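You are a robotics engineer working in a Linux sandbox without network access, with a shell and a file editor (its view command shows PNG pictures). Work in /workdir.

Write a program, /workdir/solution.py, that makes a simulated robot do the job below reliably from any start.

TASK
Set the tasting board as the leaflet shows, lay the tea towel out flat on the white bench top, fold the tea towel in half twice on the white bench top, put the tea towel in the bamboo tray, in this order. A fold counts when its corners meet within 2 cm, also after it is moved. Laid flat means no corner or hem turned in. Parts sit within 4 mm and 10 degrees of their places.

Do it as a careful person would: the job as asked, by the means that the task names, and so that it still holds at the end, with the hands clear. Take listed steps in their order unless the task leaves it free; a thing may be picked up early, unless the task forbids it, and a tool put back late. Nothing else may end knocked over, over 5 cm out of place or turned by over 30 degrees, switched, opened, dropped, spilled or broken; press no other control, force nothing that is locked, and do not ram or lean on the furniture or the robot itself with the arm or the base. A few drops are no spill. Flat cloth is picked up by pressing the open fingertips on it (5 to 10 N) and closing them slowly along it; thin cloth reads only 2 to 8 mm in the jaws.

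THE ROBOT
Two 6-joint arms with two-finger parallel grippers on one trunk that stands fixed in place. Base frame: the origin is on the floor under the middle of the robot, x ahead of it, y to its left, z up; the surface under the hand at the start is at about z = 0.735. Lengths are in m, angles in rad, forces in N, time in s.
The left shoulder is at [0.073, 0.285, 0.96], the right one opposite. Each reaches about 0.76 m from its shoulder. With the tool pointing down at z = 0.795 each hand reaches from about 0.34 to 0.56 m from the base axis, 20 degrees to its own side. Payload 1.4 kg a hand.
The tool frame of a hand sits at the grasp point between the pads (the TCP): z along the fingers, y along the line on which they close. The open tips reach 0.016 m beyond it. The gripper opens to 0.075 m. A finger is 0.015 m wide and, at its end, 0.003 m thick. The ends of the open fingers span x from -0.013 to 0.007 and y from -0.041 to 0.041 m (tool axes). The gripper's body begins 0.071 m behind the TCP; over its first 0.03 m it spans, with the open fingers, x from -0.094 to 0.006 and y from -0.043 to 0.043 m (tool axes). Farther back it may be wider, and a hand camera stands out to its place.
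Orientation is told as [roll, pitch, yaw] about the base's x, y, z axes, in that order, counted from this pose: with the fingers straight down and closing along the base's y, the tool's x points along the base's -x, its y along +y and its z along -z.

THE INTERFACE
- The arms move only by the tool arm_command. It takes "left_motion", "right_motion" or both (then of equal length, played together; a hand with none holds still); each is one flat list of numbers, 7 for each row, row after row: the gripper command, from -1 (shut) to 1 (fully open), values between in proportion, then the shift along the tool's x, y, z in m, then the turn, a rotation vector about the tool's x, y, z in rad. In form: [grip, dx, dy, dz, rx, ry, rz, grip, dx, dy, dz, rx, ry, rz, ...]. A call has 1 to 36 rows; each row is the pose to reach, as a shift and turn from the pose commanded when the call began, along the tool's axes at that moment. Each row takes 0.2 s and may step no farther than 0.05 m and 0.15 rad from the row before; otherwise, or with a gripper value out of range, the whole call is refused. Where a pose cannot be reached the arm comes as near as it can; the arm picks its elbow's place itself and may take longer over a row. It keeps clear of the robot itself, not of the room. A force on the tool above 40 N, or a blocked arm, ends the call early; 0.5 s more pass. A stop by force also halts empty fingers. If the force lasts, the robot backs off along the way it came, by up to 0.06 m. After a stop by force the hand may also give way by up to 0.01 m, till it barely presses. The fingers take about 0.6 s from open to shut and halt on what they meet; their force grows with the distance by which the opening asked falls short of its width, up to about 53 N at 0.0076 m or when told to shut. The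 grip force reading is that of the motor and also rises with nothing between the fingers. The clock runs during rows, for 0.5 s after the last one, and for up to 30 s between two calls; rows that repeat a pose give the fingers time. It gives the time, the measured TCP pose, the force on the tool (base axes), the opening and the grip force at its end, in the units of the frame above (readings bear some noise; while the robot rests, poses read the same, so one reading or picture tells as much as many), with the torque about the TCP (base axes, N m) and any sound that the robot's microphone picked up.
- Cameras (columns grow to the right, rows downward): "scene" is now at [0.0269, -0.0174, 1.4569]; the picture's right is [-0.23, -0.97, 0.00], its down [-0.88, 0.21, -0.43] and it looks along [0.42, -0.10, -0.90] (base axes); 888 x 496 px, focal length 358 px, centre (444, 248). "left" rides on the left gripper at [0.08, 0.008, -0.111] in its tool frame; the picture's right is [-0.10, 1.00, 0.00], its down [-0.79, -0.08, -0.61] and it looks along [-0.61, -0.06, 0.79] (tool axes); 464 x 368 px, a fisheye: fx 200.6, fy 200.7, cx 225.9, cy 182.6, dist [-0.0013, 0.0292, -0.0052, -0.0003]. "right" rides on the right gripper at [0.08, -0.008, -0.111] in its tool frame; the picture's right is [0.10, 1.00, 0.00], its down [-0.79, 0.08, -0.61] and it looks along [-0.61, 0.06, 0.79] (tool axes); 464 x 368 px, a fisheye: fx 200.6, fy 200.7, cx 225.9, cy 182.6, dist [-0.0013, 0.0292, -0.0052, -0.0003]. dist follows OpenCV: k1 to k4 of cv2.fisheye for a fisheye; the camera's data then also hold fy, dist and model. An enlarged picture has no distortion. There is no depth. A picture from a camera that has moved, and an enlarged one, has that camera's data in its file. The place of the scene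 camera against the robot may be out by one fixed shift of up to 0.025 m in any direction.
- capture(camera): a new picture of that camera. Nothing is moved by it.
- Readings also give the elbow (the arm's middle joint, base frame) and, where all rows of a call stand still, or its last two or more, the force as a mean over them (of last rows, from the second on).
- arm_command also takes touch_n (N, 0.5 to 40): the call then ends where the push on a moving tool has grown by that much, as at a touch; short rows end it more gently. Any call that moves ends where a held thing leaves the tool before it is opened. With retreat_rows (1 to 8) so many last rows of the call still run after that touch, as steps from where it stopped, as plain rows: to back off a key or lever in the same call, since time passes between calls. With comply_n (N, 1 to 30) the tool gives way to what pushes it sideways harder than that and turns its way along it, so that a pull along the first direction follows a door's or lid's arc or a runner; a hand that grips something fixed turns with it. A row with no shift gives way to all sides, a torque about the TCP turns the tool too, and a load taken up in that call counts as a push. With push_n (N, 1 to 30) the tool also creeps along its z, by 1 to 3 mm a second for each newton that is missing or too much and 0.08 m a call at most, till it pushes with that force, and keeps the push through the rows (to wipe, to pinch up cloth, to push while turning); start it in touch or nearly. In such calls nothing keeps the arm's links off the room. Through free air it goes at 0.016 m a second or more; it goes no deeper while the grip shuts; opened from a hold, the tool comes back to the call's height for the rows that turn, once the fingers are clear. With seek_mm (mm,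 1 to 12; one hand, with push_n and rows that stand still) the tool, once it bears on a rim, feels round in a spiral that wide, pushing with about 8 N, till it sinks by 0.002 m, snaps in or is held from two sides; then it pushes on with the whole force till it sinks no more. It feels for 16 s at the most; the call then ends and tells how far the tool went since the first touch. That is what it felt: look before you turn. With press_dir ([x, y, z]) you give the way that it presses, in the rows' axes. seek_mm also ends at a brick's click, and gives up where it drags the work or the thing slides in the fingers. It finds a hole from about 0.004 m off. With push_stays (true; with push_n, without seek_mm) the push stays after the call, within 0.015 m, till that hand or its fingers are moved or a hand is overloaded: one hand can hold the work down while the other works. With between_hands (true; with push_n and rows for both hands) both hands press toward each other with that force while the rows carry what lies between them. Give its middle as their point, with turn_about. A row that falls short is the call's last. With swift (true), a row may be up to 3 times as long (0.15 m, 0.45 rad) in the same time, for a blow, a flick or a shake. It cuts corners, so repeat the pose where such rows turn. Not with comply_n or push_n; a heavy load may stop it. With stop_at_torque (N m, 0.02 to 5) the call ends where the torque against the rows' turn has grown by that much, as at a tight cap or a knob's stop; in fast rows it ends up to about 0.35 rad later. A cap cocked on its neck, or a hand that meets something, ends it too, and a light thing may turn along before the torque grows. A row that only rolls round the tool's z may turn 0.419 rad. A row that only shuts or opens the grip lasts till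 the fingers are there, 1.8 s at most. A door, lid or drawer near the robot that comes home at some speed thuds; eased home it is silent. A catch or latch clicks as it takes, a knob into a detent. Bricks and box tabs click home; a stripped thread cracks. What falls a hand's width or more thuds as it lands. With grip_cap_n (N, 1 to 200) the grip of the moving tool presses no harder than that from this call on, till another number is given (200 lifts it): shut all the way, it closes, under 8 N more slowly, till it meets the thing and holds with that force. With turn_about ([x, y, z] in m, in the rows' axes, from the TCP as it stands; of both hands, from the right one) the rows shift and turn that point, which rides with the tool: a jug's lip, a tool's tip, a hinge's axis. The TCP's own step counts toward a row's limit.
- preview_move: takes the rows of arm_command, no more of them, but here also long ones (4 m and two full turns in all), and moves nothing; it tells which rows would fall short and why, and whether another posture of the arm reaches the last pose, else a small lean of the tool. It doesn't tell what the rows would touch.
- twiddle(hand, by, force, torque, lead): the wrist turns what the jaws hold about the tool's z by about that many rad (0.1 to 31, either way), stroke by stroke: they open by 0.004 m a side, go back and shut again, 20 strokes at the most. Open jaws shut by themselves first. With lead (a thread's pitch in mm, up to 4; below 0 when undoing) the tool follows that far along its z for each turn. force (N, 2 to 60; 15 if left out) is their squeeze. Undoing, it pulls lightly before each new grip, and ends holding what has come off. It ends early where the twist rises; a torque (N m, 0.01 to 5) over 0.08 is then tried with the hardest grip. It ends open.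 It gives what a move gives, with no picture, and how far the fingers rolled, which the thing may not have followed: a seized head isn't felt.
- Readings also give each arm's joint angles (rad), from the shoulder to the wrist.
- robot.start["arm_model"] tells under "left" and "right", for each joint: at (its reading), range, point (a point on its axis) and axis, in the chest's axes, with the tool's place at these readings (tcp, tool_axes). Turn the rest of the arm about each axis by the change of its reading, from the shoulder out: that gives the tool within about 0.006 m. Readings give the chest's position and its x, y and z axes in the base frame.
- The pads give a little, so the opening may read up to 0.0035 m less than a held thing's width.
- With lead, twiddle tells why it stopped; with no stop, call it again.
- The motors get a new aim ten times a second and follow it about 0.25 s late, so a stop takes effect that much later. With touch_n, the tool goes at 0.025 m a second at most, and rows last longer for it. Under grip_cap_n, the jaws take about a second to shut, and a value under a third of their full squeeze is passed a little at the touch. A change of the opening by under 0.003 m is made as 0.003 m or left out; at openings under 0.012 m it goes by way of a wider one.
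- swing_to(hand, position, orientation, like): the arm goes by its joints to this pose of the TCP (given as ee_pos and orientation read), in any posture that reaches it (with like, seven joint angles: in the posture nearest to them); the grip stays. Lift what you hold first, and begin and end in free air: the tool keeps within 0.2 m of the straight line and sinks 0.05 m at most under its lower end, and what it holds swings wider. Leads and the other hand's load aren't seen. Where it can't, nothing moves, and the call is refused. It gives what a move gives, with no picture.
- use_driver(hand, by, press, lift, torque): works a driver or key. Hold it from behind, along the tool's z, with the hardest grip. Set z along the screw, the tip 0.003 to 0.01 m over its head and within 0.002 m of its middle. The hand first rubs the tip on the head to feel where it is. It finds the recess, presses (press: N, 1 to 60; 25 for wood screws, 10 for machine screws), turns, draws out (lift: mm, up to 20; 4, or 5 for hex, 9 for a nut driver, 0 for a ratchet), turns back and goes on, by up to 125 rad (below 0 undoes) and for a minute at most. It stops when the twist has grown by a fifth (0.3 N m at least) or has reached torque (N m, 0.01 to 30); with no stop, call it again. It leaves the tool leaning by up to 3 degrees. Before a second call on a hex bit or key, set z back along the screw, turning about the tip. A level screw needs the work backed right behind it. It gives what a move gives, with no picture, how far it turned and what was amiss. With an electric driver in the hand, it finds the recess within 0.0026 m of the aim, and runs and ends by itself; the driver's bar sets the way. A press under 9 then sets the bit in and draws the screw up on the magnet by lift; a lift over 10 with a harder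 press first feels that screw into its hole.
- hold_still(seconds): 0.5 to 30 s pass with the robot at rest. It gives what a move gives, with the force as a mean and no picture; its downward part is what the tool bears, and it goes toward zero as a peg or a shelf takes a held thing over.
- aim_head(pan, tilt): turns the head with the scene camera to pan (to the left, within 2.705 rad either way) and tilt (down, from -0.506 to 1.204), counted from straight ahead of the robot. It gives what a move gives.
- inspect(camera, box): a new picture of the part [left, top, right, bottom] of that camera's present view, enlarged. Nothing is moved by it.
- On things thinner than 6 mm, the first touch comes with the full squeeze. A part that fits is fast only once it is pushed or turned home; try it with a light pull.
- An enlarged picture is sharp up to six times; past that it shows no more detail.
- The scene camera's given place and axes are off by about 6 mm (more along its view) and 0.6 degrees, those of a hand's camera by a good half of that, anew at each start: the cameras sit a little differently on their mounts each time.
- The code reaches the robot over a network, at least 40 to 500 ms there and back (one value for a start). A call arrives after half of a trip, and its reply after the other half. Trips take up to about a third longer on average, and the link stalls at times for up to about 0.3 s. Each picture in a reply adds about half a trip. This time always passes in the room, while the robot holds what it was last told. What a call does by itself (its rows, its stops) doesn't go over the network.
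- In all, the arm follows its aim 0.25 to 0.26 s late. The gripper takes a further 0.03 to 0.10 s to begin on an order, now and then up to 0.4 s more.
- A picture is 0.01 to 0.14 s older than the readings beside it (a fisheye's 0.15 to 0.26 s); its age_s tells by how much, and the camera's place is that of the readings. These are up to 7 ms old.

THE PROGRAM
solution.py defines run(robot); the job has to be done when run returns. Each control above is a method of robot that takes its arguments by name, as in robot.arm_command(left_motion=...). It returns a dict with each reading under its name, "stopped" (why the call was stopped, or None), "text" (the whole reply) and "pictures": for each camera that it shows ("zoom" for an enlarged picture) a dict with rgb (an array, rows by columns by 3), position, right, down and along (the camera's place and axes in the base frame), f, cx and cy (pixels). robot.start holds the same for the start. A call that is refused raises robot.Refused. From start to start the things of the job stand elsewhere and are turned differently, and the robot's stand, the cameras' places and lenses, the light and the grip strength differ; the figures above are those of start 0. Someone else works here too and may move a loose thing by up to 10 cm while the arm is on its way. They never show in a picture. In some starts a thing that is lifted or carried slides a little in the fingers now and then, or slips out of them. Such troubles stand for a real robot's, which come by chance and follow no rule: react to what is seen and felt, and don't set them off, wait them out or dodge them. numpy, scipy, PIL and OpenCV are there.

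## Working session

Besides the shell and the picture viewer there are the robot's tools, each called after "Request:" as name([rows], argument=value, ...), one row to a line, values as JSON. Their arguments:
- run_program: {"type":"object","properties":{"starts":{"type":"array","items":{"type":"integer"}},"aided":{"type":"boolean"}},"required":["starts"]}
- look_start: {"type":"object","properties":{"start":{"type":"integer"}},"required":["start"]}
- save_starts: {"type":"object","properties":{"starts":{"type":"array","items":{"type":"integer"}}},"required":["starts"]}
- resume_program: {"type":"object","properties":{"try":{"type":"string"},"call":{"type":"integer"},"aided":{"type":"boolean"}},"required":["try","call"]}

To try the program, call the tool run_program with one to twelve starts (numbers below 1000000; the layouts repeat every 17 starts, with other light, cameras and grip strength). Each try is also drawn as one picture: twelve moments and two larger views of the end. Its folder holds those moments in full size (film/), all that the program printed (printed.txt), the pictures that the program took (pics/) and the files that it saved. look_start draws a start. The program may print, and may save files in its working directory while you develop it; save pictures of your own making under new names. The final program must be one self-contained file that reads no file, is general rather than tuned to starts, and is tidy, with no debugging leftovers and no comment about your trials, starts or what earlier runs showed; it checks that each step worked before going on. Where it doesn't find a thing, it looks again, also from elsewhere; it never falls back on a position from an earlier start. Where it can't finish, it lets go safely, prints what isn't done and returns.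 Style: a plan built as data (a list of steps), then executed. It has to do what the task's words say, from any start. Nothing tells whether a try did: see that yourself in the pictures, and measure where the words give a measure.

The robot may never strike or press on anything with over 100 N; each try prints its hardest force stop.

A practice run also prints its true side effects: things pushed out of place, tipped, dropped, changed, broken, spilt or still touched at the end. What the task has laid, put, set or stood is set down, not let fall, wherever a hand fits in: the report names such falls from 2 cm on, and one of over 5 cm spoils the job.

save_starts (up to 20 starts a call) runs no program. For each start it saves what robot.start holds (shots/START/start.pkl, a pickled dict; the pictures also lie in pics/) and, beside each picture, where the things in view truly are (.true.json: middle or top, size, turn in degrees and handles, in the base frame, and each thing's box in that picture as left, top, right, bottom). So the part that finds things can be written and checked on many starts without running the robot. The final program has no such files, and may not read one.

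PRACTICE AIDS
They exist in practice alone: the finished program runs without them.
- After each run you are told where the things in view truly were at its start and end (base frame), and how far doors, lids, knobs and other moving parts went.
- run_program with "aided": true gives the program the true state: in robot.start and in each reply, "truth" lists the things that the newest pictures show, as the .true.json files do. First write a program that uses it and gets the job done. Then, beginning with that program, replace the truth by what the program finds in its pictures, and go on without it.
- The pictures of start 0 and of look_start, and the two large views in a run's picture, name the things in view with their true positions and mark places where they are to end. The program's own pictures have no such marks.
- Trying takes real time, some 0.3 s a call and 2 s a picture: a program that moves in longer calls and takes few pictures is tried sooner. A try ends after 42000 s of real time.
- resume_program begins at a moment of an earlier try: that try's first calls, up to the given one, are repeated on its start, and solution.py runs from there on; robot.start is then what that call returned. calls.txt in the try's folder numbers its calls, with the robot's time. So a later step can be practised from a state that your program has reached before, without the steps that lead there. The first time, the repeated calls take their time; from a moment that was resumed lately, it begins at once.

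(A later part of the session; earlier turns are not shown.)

```bash
cd /workdir/src; cat c_view.py d_space.py
```

```text
# ---------------------------------------------------------------- pictures

class View:
    """A picture with its camera's data and white-balanced colour measures."""

    def __init__(self, picture, white=None, shift=(0, 0, 0)):
        self.rgb = np.asarray(picture["rgb"], np.float32)
        axes = np.array([picture["right"], picture["down"], picture["along"]], float).T
        self.pose = Pose(np.array(picture["position"], float) + axes @ shift, Rotation.from_matrix(axes).as_matrix())
        self.focal = np.array([picture["f"], picture.get("fy", picture["f"])])
        self.centre = np.array([picture["cx"], picture["cy"]]) - 0.5
        self.dist = picture.get("dist") if picture.get("model") == "fisheye" else None
        self.size = np.array(self.rgb.shape[1::-1])
        self.white = self.bench_colour() if white is None else white
        self.rgb /= self.white
        r, g, b = np.moveaxis(self.rgb, -1, 0)
        total = r + g + b + 0.08
        self.light = total / 3
        self.warm = (r - b) / total
        self.red = np.minimum(1.25 * (r + b) - 2.5 * g, 1.5 * (r - g)) / total
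        self.green = (g - r) / total
        self.glaze = np.maximum(self.green, 0)
        off_hue = cv2.blur(g - b, (3, 3))
        self.teal = (g - r - np.maximum(3 * off_hue, -off_hue)) / total

    def bench_colour(self):
        """The colour of the bright, nearly grey part of the picture."""
        px = cv2.blur(self.rgb, (3, 3))[::3, ::3].reshape(-1, 3)
        top, low = px.max(1), px.min(1)
        px = px[(low > 0.74 * top) & (top > 90) & (top < 250)]
        if len(px) < 50:
            return np.full(3, 200.0, np.float32)
        total = px.sum(1)
        level = np.percentile(total, 70)
        bright = px[total >= np.percentile(total, 40)]
        return (np.median(bright / bright.sum(1, keepdims=True), 0) * level).astype(np.float32)

    def project(self, points):
        c = (np.asarray(points, float) - self.pose.p) @ self.pose.R
        if self.dist is None:
            return self.centre + self.focal * c[..., :2] / np.maximum(c[..., 2:], 1e-3)
        r = np.maximum(norm(c[..., :2]), 1e-9)
        return self.centre + self.focal * c[..., :2] * (self.bend(np.arctan2(r, c[..., 2])) / r)[..., None]

    def bend(self, t):
        return t * (1 + sum(k * t ** (2 * i + 2) for i, k in enumerate(self.dist)))

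    def rays(self, pixels):
        xy = (np.asarray(pixels, float) - self.centre) / self.focal
        if self.dist is not None:
            r = np.maximum(norm(xy), 1e-9)
            t = r
            for _ in range(6):
                t = t - (self.bend(t) - r) * 0.9
            return lifted(xy * (np.sin(t) / r)[..., None], np.cos(t)) @ self.pose.R.T
        return unit(lifted(xy, 1.0)) @ self.pose.R.T

    def on_level(self, pixels, z):
        d = self.rays(pixels)
        return self.pose.p + d * ((z - self.pose.p[2]) / np.minimum(d[..., 2:], -1e-3))

    def shows(self, pixels, margin=2):
        inside = np.all((pixels >= margin) & (pixels <= self.size - 1 - margin), -1)
        if self.dist is not None:
            inside &= norm((pixels - self.centre) / self.focal) < 1.08
        return inside

    def covered(self, clouds, margin):
        """A mask of the picture's part that convex clouds of points take up, grown by a margin in pixels."""
        mask = np.zeros(self.light.shape, np.uint8)
        for cloud in clouds:
            uv = np.clip(self.project(cloud), -2000, 2000)
            cv2.fillConvexPoly(mask, cv2.convexHull(np.round(uv).astype(np.int32)), 1)
        return grown(mask, margin)

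    def box_round(self, points):
        uv = self.project(points)
        low = np.clip(uv.min(0), 0, self.size - 12)
        return floats([*low, *np.clip(uv.max(0), low + 10, self.size)])


def sample(image, pixels):
    """Bilinear values of an image at an array of pixel places."""
    uv = np.asarray(pixels, np.float32)
    flat = uv if uv.ndim == 3 else uv.reshape(1, -1, 2)
    values = cv2.remap(np.asarray(image, np.float32), flat, None, cv2.INTER_LINEAR, borderMode=cv2.BORDER_REPLICATE)
    return values.reshape(uv.shape[:-1] + image.shape[2:])


class Chart:
    """A square grid on a level plane, onto which pictures are drawn as seen from above."""

    def __init__(self, middle, half, cell, z=BENCH_Z):
        self.cell, self.z = cell, z
        self.origin = np.asarray(middle[:2], float) - half
        steps = np.arange(int(2 * half / cell) + 1)
        self.shape = (len(steps), len(steps))
        self.points = lifted(self.place(np.stack(np.meshgrid(steps, steps), -1)), z)

    def place(self, cells):
        return self.origin + self.cell * np.asarray(cells, float)

    def cells(self, points):
        return (np.asarray(points, float)[..., :2] - self.origin) / self.cell

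    def draw(self, view, image):
        uv = view.project(self.points)
        values = sample(image, uv)
        values[~view.shows(uv, 0)] = 0
        return values

    def read(self, image, points):
        return sample(image, self.cells(points))


def blobs(mask, least):
    """The connected parts of a mask with at least so many cells, the largest first."""
    count, labels, stats, _ = cv2.connectedComponentsWithStats(mask.astype(np.uint8), connectivity=4)
    order = sorted(range(1, count), key=lambda k: -stats[k, 4])
    return [labels == k for k in order if stats[k, 4] >= least]


def outline(mask):
    contours = cv2.findContours(mask.astype(np.uint8), cv2.RETR_EXTERNAL, cv2.CHAIN_APPROX_NONE)[0]
    return max(contours, key=cv2.contourArea)[:, 0].astype(float)


def disc(radius):
    return cv2.getStructuringElement(cv2.MORPH_ELLIPSE, (2 * int(radius) + 1,) * 2)


def opened(mask, radius):
    return cv2.morphologyEx(mask.astype(np.uint8), cv2.MORPH_OPEN, disc(radius)) > 0


def closed(mask, radius):
    return cv2.morphologyEx(mask.astype(np.uint8), cv2.MORPH_CLOSE, disc(radius)) > 0


def grown(mask, radius):
    return cv2.dilate(mask.astype(np.uint8), disc(radius)) > 0


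def find_slab(chart, evidence, half, yaws, band=0.02):
    """The best level pose for a rectangle with evidence for it inside and against it all round, and its score."""
    reach = int((norm(half) + band) / chart.cell) + 1
    steps = np.arange(-reach, reach + 1) * chart.cell
    grid = np.stack(np.meshgrid(steps, steps), -1)
    found = []
    for yaw in yaws:
        beyond = (np.abs(grid @ rot(UP * yaw)[:2, :2]) - half).max(-1)
        inside, around = beyond <= 0, (beyond > 0) & (beyond <= band)
        weights = inside / inside.sum() - around / max(around.sum(), 1)
        score = cv2.filter2D(evidence.astype(np.float32), -1, weights, borderType=cv2.BORDER_CONSTANT)
        _, best, _, cell = cv2.minMaxLoc(score)
        found.append((upright(at(chart.place(cell), chart.z), yaw), best / 2))
    return max(found, key=lambda f: f[1])


def round_spots(chart, mask, inner, outer, least):
    """The places where a mask fills a circle of the inner radius and leaves a band beyond the outer one free."""
    reach = int(outer / chart.cell) + 5
    steps = np.arange(-reach, reach + 1) * chart.cell
    radius = np.hypot(*np.meshgrid(steps, steps))
    inside, around = radius <= inner, (radius >= outer) & (radius <= steps[-1])
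    score = cv2.filter2D(mask.astype(np.float32), -1, inside / inside.sum() - around / around.sum())
    score = cv2.GaussianBlur(score, (0, 0), 0.003 / chart.cell)
    spots = []
    while score.max() > least and len(spots) < 30:
        cell = cv2.minMaxLoc(score)[3]
        spots.append(chart.place(cell))
        cv2.circle(score, cell, int(1.5 * outer / chart.cell), 0, -1)
    return spots


# A stretch of a thing's edges, in its own axes: points, their tangents, directions from inside to
# outside, the picture measure that falls across the edge, and the least fall that counts.
Edge = namedtuple("Edge", "points along outward measure fall")
Fit = namedtuple("Fit", "pose share")


def ring(radius, z, measure, fall, middle=(0.0, 0.0), count=48):
    angles = np.arange(count) * 2 * np.pi / count
    out = lifted(heading(angles), 0.0)
    return Edge(at(middle, z) + radius * out, np.cross(UP, out), out, measure, fall)


def silhouette(eye, cloud, measure, fall, count=64):
    """The outline of a convex cloud of points as seen from eye."""
    sight = unit(cloud.mean(0) - eye)
    side = unit(np.cross(sight, [0.0, 1.0, 0.001]))
    out = heading(np.arange(count) * 2 * np.pi / count) @ np.array([side, np.cross(sight, side)])
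    rays = (cloud - eye) / ((cloud - eye) @ sight)[:, None]
    return Edge(cloud[(rays @ out.T).argmax(0)], np.cross(sight, out), out, measure, fall)


def part_of(edge, keep):
    return Edge(edge.points[keep], edge.along[keep], edge.outward[keep], edge.measure, edge.fall)


def find_edge(view, pose, edge, reach, hidden):
    """Looks across an edge for its place in the picture: (points, pixel normals, pixels, number in view)."""
    points = pose(edge.points)
    uv = view.project(points)
    tangent = view.project(points + 1e-4 * edge.along @ pose.R.T) - uv
    normal = unit(tangent[:, ::-1] * [1, -1])
    outward = view.project(points + 1e-4 * edge.outward @ pose.R.T) - uv
    normal *= np.where(np.sum(normal * outward, 1) < 0, -1, 1)[:, None]
    scale = view.focal[0] / norm(pose.p - view.pose.p)
    span = max(reach * scale, 2.0)
    pace = max(0.5, span / 24)
    blur = max(0.8, span / 10, 0.00016 * scale) / pace
    pad = int(3 * blur) + 1
    offsets = np.arange(-int(span / pace) - pad, int(span / pace) + pad + 1) * pace
    lines = uv[:, None] + offsets[None, :, None] * normal[:, None]
    image = getattr(view, edge.measure.lstrip("-")) * (-1 if edge.measure[0] == "-" else 1)
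    profile = sum(sample(image, lines + side * unit(tangent)[:, None]) for side in (-1.2, 0, 1.2)) / 3
    fall = -ndimage.gaussian_filter1d(profile, blur, axis=1, order=1) * blur * 2.5
    usable = view.shows(lines)
    if hidden is not None:
        usable &= sample(hidden, lines) < 0.01
    usable = ndimage.minimum_filter1d(usable, 2 * pad - 1, axis=1)
    peak = (fall >= np.roll(fall, 1, 1)) & (fall > np.roll(fall, -1, 1)) & usable & (np.abs(offsets) <= span)
    score = np.where(peak & (fall > edge.fall), fall * (1 - 0.5 * (offsets / span) ** 2), 0)
    rows = np.flatnonzero(score.max(1) > 0)
    k = score.argmax(1)[rows]
    before, best, after = fall[rows, k - 1], fall[rows, k], fall[rows, k + 1]
    offset = offsets[k] + pace * 0.5 * (before - after) / np.minimum(before - 2 * best + after, -1e-9)
    in_view = usable[:, len(offsets) // 2].sum()
    return edge.points[rows], normal[rows], uv[rows] + offset[:, None] * normal[rows], in_view


def fit_pose(views, edges_of, guess, slack, reaches, hidden=None, near=0.0005):
    """Moves a thing's pose till its edges lie on those in the pictures.

    slack: how far the guess may be out (shift along, then turn about the base's axes).
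    reaches: how far to look for the edges in each round. share: the part of them that came near."""
    slack = np.maximum(np.asarray(slack, float), 1e-7)
    hidden = hidden or [None] * len(views)
    x, share = np.zeros(6), 0.0

    def moved(x):
        return Pose(guess.p + x[:3], rot(x[3:]) @ guess.R)

    for reach in reaches:
        pose = moved(x)
        found = [(view, *find_edge(view, pose, edge, reach, mask))
                 for view, mask in zip(views, hidden) for edge in edges_of(pose.inverse()(view.pose.p), reach)]
        if sum(len(f[1]) for f in found) < 10:
            return Fit(pose, 0.0)

        def misses(x):
            pose = moved(x)
            return np.concatenate([np.sum((view.project(pose(points)) - pixels) * normals, 1)
                                   * norm(pose(points) - view.pose.p) / view.focal[0]
                                   for view, points, normals, pixels, _ in found])

        noise = max(0.00012, reach / 12)
        for width in (4, 2, 1, 1):
            miss = misses(x)
            slope = np.stack([(misses(x + 1e-5 * e) - miss) / 1e-5 for e in np.eye(6)], 1)
            weight = 0.2 / (1 + (miss / (2 * width * noise)) ** 2) ** 2 / noise ** 2
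            x = x - np.linalg.solve(slope.T @ (slope * weight[:, None]) + np.diag(slack ** -2),
                                    slope.T @ (weight * miss) + x / slack ** 2)
        close = max(near, 0.7 * norm(guess.p - views[0].pose.p) / views[0].focal[0])
        share = np.sum(np.abs(misses(x)) < close) / max(sum(f[4] for f in found), 20)
    return Fit(moved(x), min(share, 1.0))
# ---------------------------------------------------------------- room for the hands

# An upright block from the bench to its top, with its corners rounded by a radius that adds to its size.
Block = namedtuple("Block", "pose half radius top")
ROBOT_BLOCKS = [Block(upright([-0.04, 0, 0]), np.array([0.2, 0.425]), 0.0, 0.85),
                *(Block(upright(shoulder(hand)), np.zeros(2), 0.08, 1.05) for hand in SIDES)]


def hand_balls(opening):
    """Balls (x, y, z, radius) in the tool's axes that stand for the fingers, the gripper and its camera."""
    balls = [(x, side * (opening / 2 + 0.002 + 0.06 * back), TIP - 0.003 - back, 0.003 + 0.06 * back)
             for side in (-1, 1) for back in (0.0, 0.01, 0.02, 0.032, 0.044, 0.056)
             for x in np.linspace(0.003, -0.005 - back, 2 + int(back / 0.012))]
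    balls += [(x, side * (opening / 2 + 0.004), -0.047, 0.009) for side in (-1, 1) for x in (-0.072, -0.087)]
    balls += [(x, y, -0.085, 0.016) for x in (-0.08, -0.044, -0.008) for y in (-0.03, 0.0, 0.03)]
    balls += [(-0.044, 0, -0.125, 0.04), (-0.044, 0, -0.175, 0.05), (0.08, 0, -0.111, 0.018), (0.035, 0, -0.135, 0.012)]
    return np.array(balls)


def robot_mask(rig, view):
    """The part of a picture that the robot's base, arms and hands take up."""
    cube = np.array(list(itertools.product((-1, 1), repeat=3)))
    clouds = [cube * [0.165, 0.43, 0.05] + [0, 0, 0.8]]
    for hand in SIDES:
        tool, joints, _ = arm_at(hand, joints_for(hand, rig.reading(hand)))
        links = [*joints[1:5], tool([-0.044, 0, -0.09])]
        clouds += [np.concatenate([a + 0.045 * cube, b + 0.045 * cube]) for a, b in zip(links, links[1:])]
        clouds += [tool(ball[:3] + ball[3] * cube) for ball in hand_balls(rig.width(hand))]
    return view.covered(clouds, 2)


class Room:
    """Blocks to keep clear of."""

    def __init__(self, blocks):
        self.blocks = list(blocks)
        self.middles = np.array([block.pose.p[:2] for block in self.blocks]).reshape(-1, 1, 2)
        self.axes = np.array([block.pose.R[:2, :2] for block in self.blocks]).reshape(-1, 2, 2)
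        self.halves = np.array([block.half for block in self.blocks]).reshape(-1, 1, 2)
        self.radii, self.tops = np.array([block[2:] for block in self.blocks]).reshape(-1, 2).T[..., None]

    def distance(self, points):
        outside = np.abs((points[:, :2] - self.middles) @ self.axes) - self.halves
        beside = norm(np.maximum(outside, 0)) + np.minimum(outside.max(-1), 0) - self.radii
        return np.maximum(beside, points[:, 2] - self.tops).min(0, initial=1.0)

    def gap(self, tool, balls):
        """The least distance of balls that ride on the tool."""
        return (self.distance(tool(balls[:, :3])) - balls[:, 3]).min()


def arms_gap(poses, balls):
    """How much room to spare the two hands, and the forearms behind them, leave each other in these poses."""
    gaps = []
    for cloud, margin in ((balls, 0.02), (HULL, 0.014)):
        left, right = (poses[hand](cloud[:, :3]) for hand in SIDES)
        gaps.append((norm(left[:, None] - right) - cloud[:, 3:] - cloud[:, 3]).min() - margin)
    left, right = (np.linspace(*arm_at(hand, joints_for(hand, poses[hand]))[1][[2, 4]], 7) for hand in SIDES)
    return min(*gaps, norm(left[:, None] - right).min() - 0.13)


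def facing_out(hand, point):
    """The heading from a shoulder to a point."""
    return bearing(np.asarray(point)[:2] - shoulder(hand)[:2])


def tool_yaw(pose):
    return wrap(bearing(pose.R[:, 1]) - np.pi / 2)


def drawn_in(rig, hand, pose, least=0.2):
    """The pose, brought toward the shoulder (or away from it) as far as it takes for the arm to reach it."""
    inward = -at(heading(facing_out(hand, pose.p)), 0)
    options = (pose.shifted(inward * by) for by in (*np.arange(0, 0.2, 0.005), *np.arange(-0.02, -0.2, -0.02)))
    return next((option for option in options if rig.slack(hand, option) > least), pose)


def way_round(rig, hand, a, b):
    """Poses from a to b round the shoulder, with the wrist turning the way that it can."""
    ends = []
    for pose in (a, b):
        out = facing_out(hand, pose.p)
        ends.append([out, norm((pose.p - shoulder(hand))[:2]), wrap(tool_yaw(pose) - out), pose.p[2]])
    ends = np.array(ends)
    tilts = [Pose(np.zeros(3), rot(-UP * tool_yaw(pose)) @ pose.R) for pose in (a, b)]
    count = max(2, math.ceil(norm(b.p - a.p) / 0.028), math.ceil(norm(rotvec(a.R.T @ b.R)) / 0.1),
                math.ceil(abs(ends[1, 2] - ends[0, 2]) / 0.2))
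    way = []
    for share in np.arange(1, count) / count:
        out, radius, turn, z = ends[0] + share * (ends[1] - ends[0])
        place = at(shoulder(hand)[:2] + radius * heading(out), z)
        way.append(drawn_in(rig, hand, Pose(place, rot(UP * (out + turn)) @ tilts[0].toward(tilts[1], share).R), 0.05))
    return way + [b]


def way_over(rig, hand, b, balls, room, spare=0.014):
    """The lowest way that rises from where the hand is, keeps clear of the room and ends straight over b."""
    a = rig.pose(hand)
    for z in np.arange(max(a.p[2], b.p[2]), max(a.p[2], b.p[2]) + 0.2, 0.005):
        up, over = (drawn_in(rig, hand, pose.at_height(z), 0.02) for pose in (a, b))
        way = way_round(rig, hand, up, over)
        ends = min(room.gap(up, balls), room.gap(over, balls), spare)
        if ends > 0.4 * spare and all(room.gap(pose, balls) >= ends - 0.001 for pose in way):
            break
    return [up, *way]
```

```bash
cd /workdir/src; cat h_cloth.py i_hands.py
```

```text
# ---------------------------------------------------------------- seeing the towel

TOWEL_SIDE = 0.29

# A point of the towel's outline, the directions of its two legs, and how much it looks like a corner of the hem.
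Corner = namedtuple("Corner", "point back ahead trust index")


def cloth_points(view, bench):
    """The places on the bench that the towel covers in a picture by the scene camera."""
    chart = Chart(WORK_MIDDLE, 0.75, 0.004)
    mask = (chart.draw(view, is_cloth(view)) > 0.5) & (beyond_edge(bench, BENCH_HALF, chart.points) < 0.02)
    found = blobs(closed(opened(mask, 1), 3), 0.003 / chart.cell ** 2)
    if not found:
        raise Trouble("the tea towel isn't in view")
    return chart.points[found[0]]


def fit_line(points):
    """The middle of points, the direction of their line from the first to the last, and their spread about it."""
    middle = points.mean(0)
    _, spread, axes = np.linalg.svd(points - middle, full_matrices=False)
    return middle, axes[0] * np.sign(axes[0] @ (points[-1] - points[0])), spread[1] / math.sqrt(len(points))


def cross(a, b):
    return a[..., 0] * b[..., 1] - a[..., 1] * b[..., 0]


class Cloth:
    """The towel in an enlarged picture, drawn from above. line: its outline, counterclockwise, 1 mm a step."""

    def __init__(self, view, points, z=BENCH_Z + 0.001):
        low, high = points.min(0), points.max(0)
        self.chart = chart = Chart((low + high) / 2, (high - low).max() / 2 + 0.04, 0.001, z)
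        teal = chart.draw(view, np.maximum(view.teal, 0))
        self.mask = ndimage.binary_fill_holes(blobs(teal > 0.4 * np.median(teal[opened(teal > 0.05, 2)]), 100)[0])
        self.shade = np.log(chart.draw(view, view.light) + 0.02)
        self.depth = ndimage.distance_transform_edt(self.mask).astype(np.float32) * chart.cell
        self.area = self.mask.sum() * chart.cell ** 2
        self.middle = chart.points[self.mask].mean(0)[:2]
        line = ndimage.gaussian_filter1d(chart.place(outline(self.mask)), 1.2, axis=0, mode="wrap")
        if cv2.contourArea(line.astype(np.float32), True) < 0:
            line = line[::-1]
        run = np.concatenate([[0], np.cumsum(norm(np.roll(line, -1, 0) - line))])
        steps = np.arange(0, run[-1], 0.001)
        self.line = np.stack([np.interp(steps, run[:-1], column, period=run[-1]) for column in line.T], 1)

    def inset(self, point, depth):
        """The nearest place to a point that lies so far inside the outline."""
        places = self.chart.points[np.abs(self.depth - depth) < self.chart.cell][:, :2]
        return places[np.argmin(norm(places - point))]

    def depth_at(self, points):
        return self.chart.read(self.depth, points)

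    def stretch(self, first, last):
        """The outline's points from one index to another."""
        return self.line[np.arange(first, last, 1 if last > first else -1) % len(self.line)]

    def corners(self):
        """The points where the outline turns sharply outward."""
        back, ahead = (unit(np.roll(self.line, k, 0) - self.line) for k in (10, -10))
        angles = np.arctan2(cross(ahead, back), np.sum(ahead * back, 1)) % (2 * np.pi)
        sharpest = (angles == ndimage.minimum_filter1d(angles, 25, mode="wrap")) & (angles < 2.5)
        return [max((self.corner_at(index, *legs) for legs in itertools.permutations((30, 30, 12), 2)), key=lambda c: c.trust)
                for index in np.flatnonzero(sharpest)]

    def corner_at(self, index, behind, before):
        """A hem's corner is square and sharp, has straight legs and lies flat, so that it is evenly lit."""
        a, back, bent_a = fit_line(self.stretch(index - 3, index - behind))
        b, ahead, bent_b = fit_line(self.stretch(index + 3, index + before))
        tip = self.line[index]
        angle = math.atan2(cross(ahead, back), ahead @ back)
        meeting = a + back * cross(b - a, ahead) / cross(back, ahead) if 0.3 < angle < 2.6 else tip + 0.01
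        wedge = np.linspace(0.25e-3, 1e-3, 8)
        shade = self.chart.read(self.shade, tip + wedge[:, None, None] * behind * back + wedge[:, None] * before * ahead)
        flaws = np.array([(angle - np.pi / 2) / 0.2, (bent_a + bent_b) / 0.0014, norm(meeting - tip) / 0.003,
                          shade.std() / 0.06, float(behind != before)])
        return Corner(meeting if norm(meeting - tip) < 0.004 else tip, back, ahead, 1 / (1 + flaws @ flaws / 2), index)

    def bow(self, a, b):
        """How far the outline from one corner on to another strays from the straight line between them."""
        points = self.stretch(a.index, a.index + (b.index - a.index) % len(self.line))
        return np.abs(cross(points - a.point, unit(b.point - a.point))).max()

    def edge_near(self, point, reach):
        """The outline round a point, with that point as its origin."""
        along = lifted(unit(np.roll(self.line, -3, 0) - np.roll(self.line, 3, 0)), 0.0)
        edge = Edge(lifted(self.line - point[:2], 0.0), along, np.cross(along, UP), "teal", 0.03)
        return part_of(edge, (norm(edge.points) < reach) & (np.arange(len(along)) % 3 == 0))

    def box(self):
        """The smallest rectangle round the outline: its corners, counterclockwise."""
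        corners = cv2.boxPoints(cv2.minAreaRect(self.line.astype(np.float32))).astype(float)
        return corners if cv2.contourArea(corners.astype(np.float32), True) > 0 else corners[::-1]

    def quad(self):
        """The corners, counterclockwise, where the lines along the outline's four sides meet."""
        box, lines = self.box(), []
        for a, b in zip(box, np.roll(box, -1, 0)):
            share, inset = (self.line - a) @ (b - a) / norm(b - a) ** 2, cross(unit(b - a), self.line - a)
            points = self.line[(np.abs(share - 0.5) < 0.38) & (inset < 0.03)].astype(np.float32)
            fit = cv2.fitLine(points, cv2.DIST_L1, 0, 1e-5, 1e-4)[:, 0] if len(points) > 20 else [*unit(b - a), *a]
            lines.append(np.reshape(fit, (2, 2)).astype(float))
        return np.array([p + u * cross(q - p, v) / cross(u, v) for (u, p), (v, q) in zip(np.roll(lines, 1, 0), lines)])

    def misses(self, points):
        """How far points lie from the outline."""
        return norm(np.asarray(points)[:, None] - self.line).min(1)


def sides_of(polygon):
    return norm(np.roll(polygon, -1, 0) - polygon)
# ---------------------------------------------------------------- holding cloth

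LAYER = 0.0018  # what a pinched layer reads in the jaws

# A place to pinch: the spot between the fingertips, the way from the inner finger to the outer one, the opening,
# and what a turn from the best way costs.
Nip = namedtuple("Nip", "spot way opening cost")
Pinch = namedtuple("Pinch", "ease nip tool")


def tips_at(point, R):
    """The tool's pose with the lowest edge of its fingertips at a point."""
    return Pose(np.asarray(point, float) - tips_of(Pose(np.zeros(3), R)), R)


def tips_of(pose):
    return pose([0.0065 * np.clip(-4 * pose.R[2, 0], -1, 1), 0, TIP])


def pinch_options(job, room, hand, nips):
    """The ways for a hand to pinch at one of these nips, the best first."""
    balls, options = hand_balls(nips[0].opening), []
    for nip, half, lean in itertools.product(nips, (0, np.pi), LEANS):
        yaw = wrap(bearing(nip.way) + np.pi / 2 + half)
        tool = tips_at(at(nip.spot, BENCH_Z + 0.001), tool_axes(yaw, lean))
        reach = job.rig.slack(hand, tool)
        reach = min(reach, job.rig.slack(hand, tool.shifted(0.05 * UP)) + 0.15) / 0.6 if reach > 0 else 0.0
        clear = room.gap(tool, balls) / 0.012 if reach > 0 else 0.0
        if clear > 0.1:
            cost = 0.4 * lean ** 2 + nip.cost + 0.12 * abs(wrap(yaw - facing_out(hand, nip.spot)))
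            cost += sum(0.3 for who, tried in job.failed
                        if who == hand and norm(tried.p - tool.p) < 0.015 and norm(rotvec(tried.R.T @ tool.R)) < 0.2)
            options.append(Pinch(min(reach, clear, 1.0) - cost, nip, tool))
    return sorted(options, key=lambda option: -option.ease)


def plan_pinches(job, nips, tray_open=False):
    """The best pinches among these nips (by hand) that leave the arms room for each other; None if there are none."""
    if not all(nips.values()):
        return None
    room, balls = Room(job.blocks(tray_open=tray_open)), hand_balls(0.05)
    options = [pinch_options(job, room, hand, each)[:24] for hand, each in nips.items()]
    best = (-np.inf, None)
    for choice in sorted(itertools.product(*options), key=lambda pinches: -sum(each.ease for each in pinches)):
        ease, pinches = sum(each.ease for each in choice), dict(zip(nips, choice))
        if ease <= best[0]:
            break
        gap = arms_gap({hand: each.tool for hand, each in pinches.items()}, balls) if len(choice) > 1 else 1.0
        if gap > 0.004:
            best = max(best, (ease - 15 * max(0.03 - gap, 0), pinches), key=lambda option: option[0])
    return best[1]


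def ease_of(pinches):
    return min(each.ease for each in pinches.values()) if pinches else -9.0


def can_pinch(job, pinches):
    """Whether the robot would bring the hands to these pinches and let them press."""
    return job.rig.can_go({hand: job.way_to(hand, each.tool) + [each.tool.shifted(by * UP) for by in (0.04, 0.0, -0.02)]
                           for hand, each in pinches.items()})


def sight_cloth(job, hand, cloth, spot, reach, shift):
    """Sets a hand right by the towel's outline round a spot, as both cameras see it."""
    view, edge, known = job.hand_view(hand), cloth.edge_near(spot, reach), upright(at(spot, cloth.chart.z))
    hidden = job.finger_mask(hand, view) + opened((view.light < 0.3) & ~is_cloth(view), 2)
    fit = fit_pose([view], lambda eye, _: [edge], known, [*shift, 0.004, 0.004, 0.015], [0.014, 0.009, 0.005, 0.003],
                   [hidden], near=0.002)
    dbg("cloth seen", hand, (fit.pose.p - known.p) * 1e3, np.degrees(rotvec(fit.pose.R)), fit.share)
    if fit.share > 0.45:
        job.rig.register(hand, [view], fit.pose, known)


def tune(job, hand):
    """Has a hand look at the tray or the board, unless it has been set right by one of them."""
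    if hand in job.sighted:
        return
    slab = min((slab for slab in (job.tray, job.board) if slab), key=lambda s: norm((s.p - shoulder(hand))[:2]))
    yaw = facing_out(hand, slab.p)
    pose = Pose(at(slab.p[:2] - 0.06 * heading(yaw), 0.87), tool_axes(yaw, 0.1))
    job.come_to({hand: drawn_in(job.rig, hand, pose, 0.4)}, 0.05)
    view = job.hand_view(hand)
    if slab is job.tray:
        job.sight_tray(hand, view)
    else:
        job.sight_board(hand, view, job.on_board())


def push_on(rig, ways, **options):
    """Moves hands through poses, going on where the robot stops because cloth has left the fingers."""
    for _ in range(4):
        try:
            return rig.move(ways, **options)
        except Stopped as stop:
            if "left the" not in str(stop):
                raise
        hand, way = next(iter(ways.items()))
        passed = np.argmin([norm(pose.p - rig.pose(hand).p) for pose in way])
        ways = {hand: way[min(passed + 1, len(way) - 1):] for hand, way in ways.items()}
    raise Trouble("the cloth keeps catching on the fingers")


def sweep(rig, shifts, opening, rows):
    """Opens or shuts fingers that press on the cloth while the hands shift along it."""
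    starts, done = {hand: (rig.aim[hand], rig.opening[hand]) for hand in shifts}, 0
    for _ in range(4):
        try:
            return rig.play({hand: [(aim.shifted(share * at(shifts[hand], 0)), width + share * (opening - width))
                                    for share in np.arange(done + 1, rows + 1) / rows] for hand, (aim, width) in starts.items()})
        except Stopped as stop:
            if "left the" not in str(stop):
                raise
        share = min((rig.width(hand) - width) / (opening - width) for hand, (_, width) in starts.items())
        done = int(np.clip(share * rows, done, rows - 1))
    raise Trouble("the cloth keeps catching on the fingers")


def pinch(job, cloth, pinches, reach, layers=1, inward=0.0):
    """Presses the open fingertips on the towel and shuts them; with inward, the inner finger moves less than the outer."""
    rig = job.rig
    job.failed += [(hand, each.tool) for hand, each in pinches.items()]
    opening = max(each.nip.opening for each in pinches.values())
    job.come_to({hand: drawn_in(rig, hand, each.tool.shifted(0.035 * UP), 0.05) for hand, each in pinches.items()}, opening)
    for hand, each in pinches.items():
        sight_cloth(job, hand, cloth, each.nip.spot, reach, [0.007, 0.007, 0.003])
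    astray = dict(pinches)
    for attempt in range(3):
        ways = {}
        for hand, each in astray.items():
            miss = at(rig.pose(hand).p - each.tool.p, 0) * (attempt > 0)
            aim = each.tool.shifted(-0.4 * miss)
            ways[hand] = [rig.pose(hand).shifted(0.015 * UP)] * (attempt > 0) + [aim.shifted(0.016 * UP), aim]
        push_on(rig, ways, pace=0.012, force=-V["force"] * UP)
        for hand, each in list(astray.items()):
            sunk = each.tool.p[2] + 0.001 * (layers - 1) - rig.pose(hand).p[2]
            if rig.state[hand + "_contact_force"][2] > 4:
                rig.offset[hand] = rig.offset[hand] + sunk * UP
            sight_cloth(job, hand, cloth, each.nip.spot, reach, [0.005, 0.005, 0.0005])
            dbg("pressed", hand, sunk * 1e3, (rig.pose(hand).p - each.tool.p) * 1e3, rig.state[hand + "_contact_force"])
            if norm((rig.pose(hand).p - each.tool.p)[:2]) < V["aim"]:
                del astray[hand]
        if not astray:
            break
    dbg("TRUE", "pressed")
    sweep(rig, {hand: -inward * opening / 2 * each.nip.way for hand, each in pinches.items()}, 0.0, V["rows"])
    rig.grip(pinches, 0.0, rows=2, grip_cap_n=200)
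    dbg("TRUE", "shut")
    haul(job, {hand: [rig.pose(hand).shifted(0.015 * UP)] for hand in pinches}, pace=0.008)
    dbg("TRUE", "lifted")
    del job.failed[-len(pinches):]


def haul(job, ways, **options):
    """Moves hands that hold the towel, and checks that they still do."""
    push_on(job.rig, ways, **options)
    if min(job.rig.width(hand) for hand in ways) < 0.35 * LAYER:
        raise Trouble("the fingers don't hold the towel")


HOLDING_BALLS = hand_balls(0.03)
HOLDING_TRIALS = sorted((abs(tilt) + 2 * abs(turn), tilt, turn)
                        for tilt in np.arange(-4, 12) * 0.12 for turn in np.arange(-5, 6) * 0.25)


def holding_at(job, room, hand, point, R, limit=np.inf):
    """The strain and the pose of a hand with its fingertips at a point and axes as like R as the arm can have them."""
    axis, best = -at(across(heading(facing_out(hand, point))), 0), (limit, None)
    for cost, tilt, turn in HOLDING_TRIALS:
        if cost >= best[0]:
            break
        pose = tips_at(point, rot(axis * tilt) @ rot(UP * turn) @ R)
        cost += 3 * max(0.5 - job.rig.slack(hand, pose), 0)
        if cost < best[0]:
            low = (pose(HOLDING_BALLS[:, :3])[:, 2] - HOLDING_BALLS[:, 3])[HOLDING_BALLS[:, 2] < -0.04].min()
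            cost += 150 * (max(0.012 - room.gap(pose, HOLDING_BALLS), 0) + max(BENCH_Z + 0.014 - low, 0))
            best = min(best, (cost, pose), key=lambda option: option[0])
    return best


def along(job, points, axes):
    """Ways (by hand) for fingertips that go through points, with axes like these."""
    room = Room(job.blocks(tray_open=True))
    return {hand: [holding_at(job, room, hand, point, axes[hand])[1] for point in points[hand]] for hand in points}


def trail(goal, way, length, drag):
    """The points through which hanging cloth of a length is laid down so that it trails, ending at the goal.

    The hem is swept along as it first touches, so that it bends away behind."""
    steps = ((length + drag, length + 0.025), (length + drag - 0.012, length + 0.004),
             (length - 0.035 + 0.3 * drag, length - 0.035), (0.45 * length + 0.3 * drag, 0.43 * length),
             (0.15 * length + 0.3 * drag, 0.1 * length + 0.005), (0.0, 0.006))
    return [goal - back * at(way, 0) + rise * UP for back, rise in steps]


def release(job, slides, opening):
    """Opens the fingers as they slide on, and lifts them clear."""
    rig = job.rig
    rig.move({hand: [rig.pose(hand).shifted(at(slide, 0))] for hand, slide in slides.items()}, opening, pace=0.008)
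    rig.grip(slides, opening, rows=2)
    dbg("TRUE", "opened")
    lift_off(job, slides)


def lift_off(job, hands):
    rig = job.rig
    up = {hand: job.over(hand, rig.pose(hand), rig.pose(hand).p[2] + 0.05, 0.02) for hand in hands}
    rig.move({hand: [up[hand], aside] for hand, aside in job.parted(up).items()}, pace=0.015)


def smooth_out(job, outward, opening, stroke):
    """Undoes the pinches: presses them on the bench and opens the fingers as they stroke outward."""
    rig = job.rig
    down = {hand: rig.pose(hand).shifted(at(-V["back"] * way, BENCH_Z + 0.001 - tips_of(rig.pose(hand))[2]))
            for hand, way in outward.items()}
    rig.move({hand: [pose] for hand, pose in down.items()}, pace=0.005, force=-V["press"] * UP)
    dbg("TRUE", "down")
    room, balls = Room(job.blocks(tray_open=True)), hand_balls(opening)
    sweep(rig, {hand: next((by * way for by in np.arange(stroke + V["back"], 0, -0.003)
                            if room.gap(rig.pose(hand).shifted(by * at(way, 0)), balls) > 0.004), 0 * way)
                for hand, way in outward.items()}, opening, 8)
    dbg("TRUE", "opened")
    lift_off(job, outward)
```

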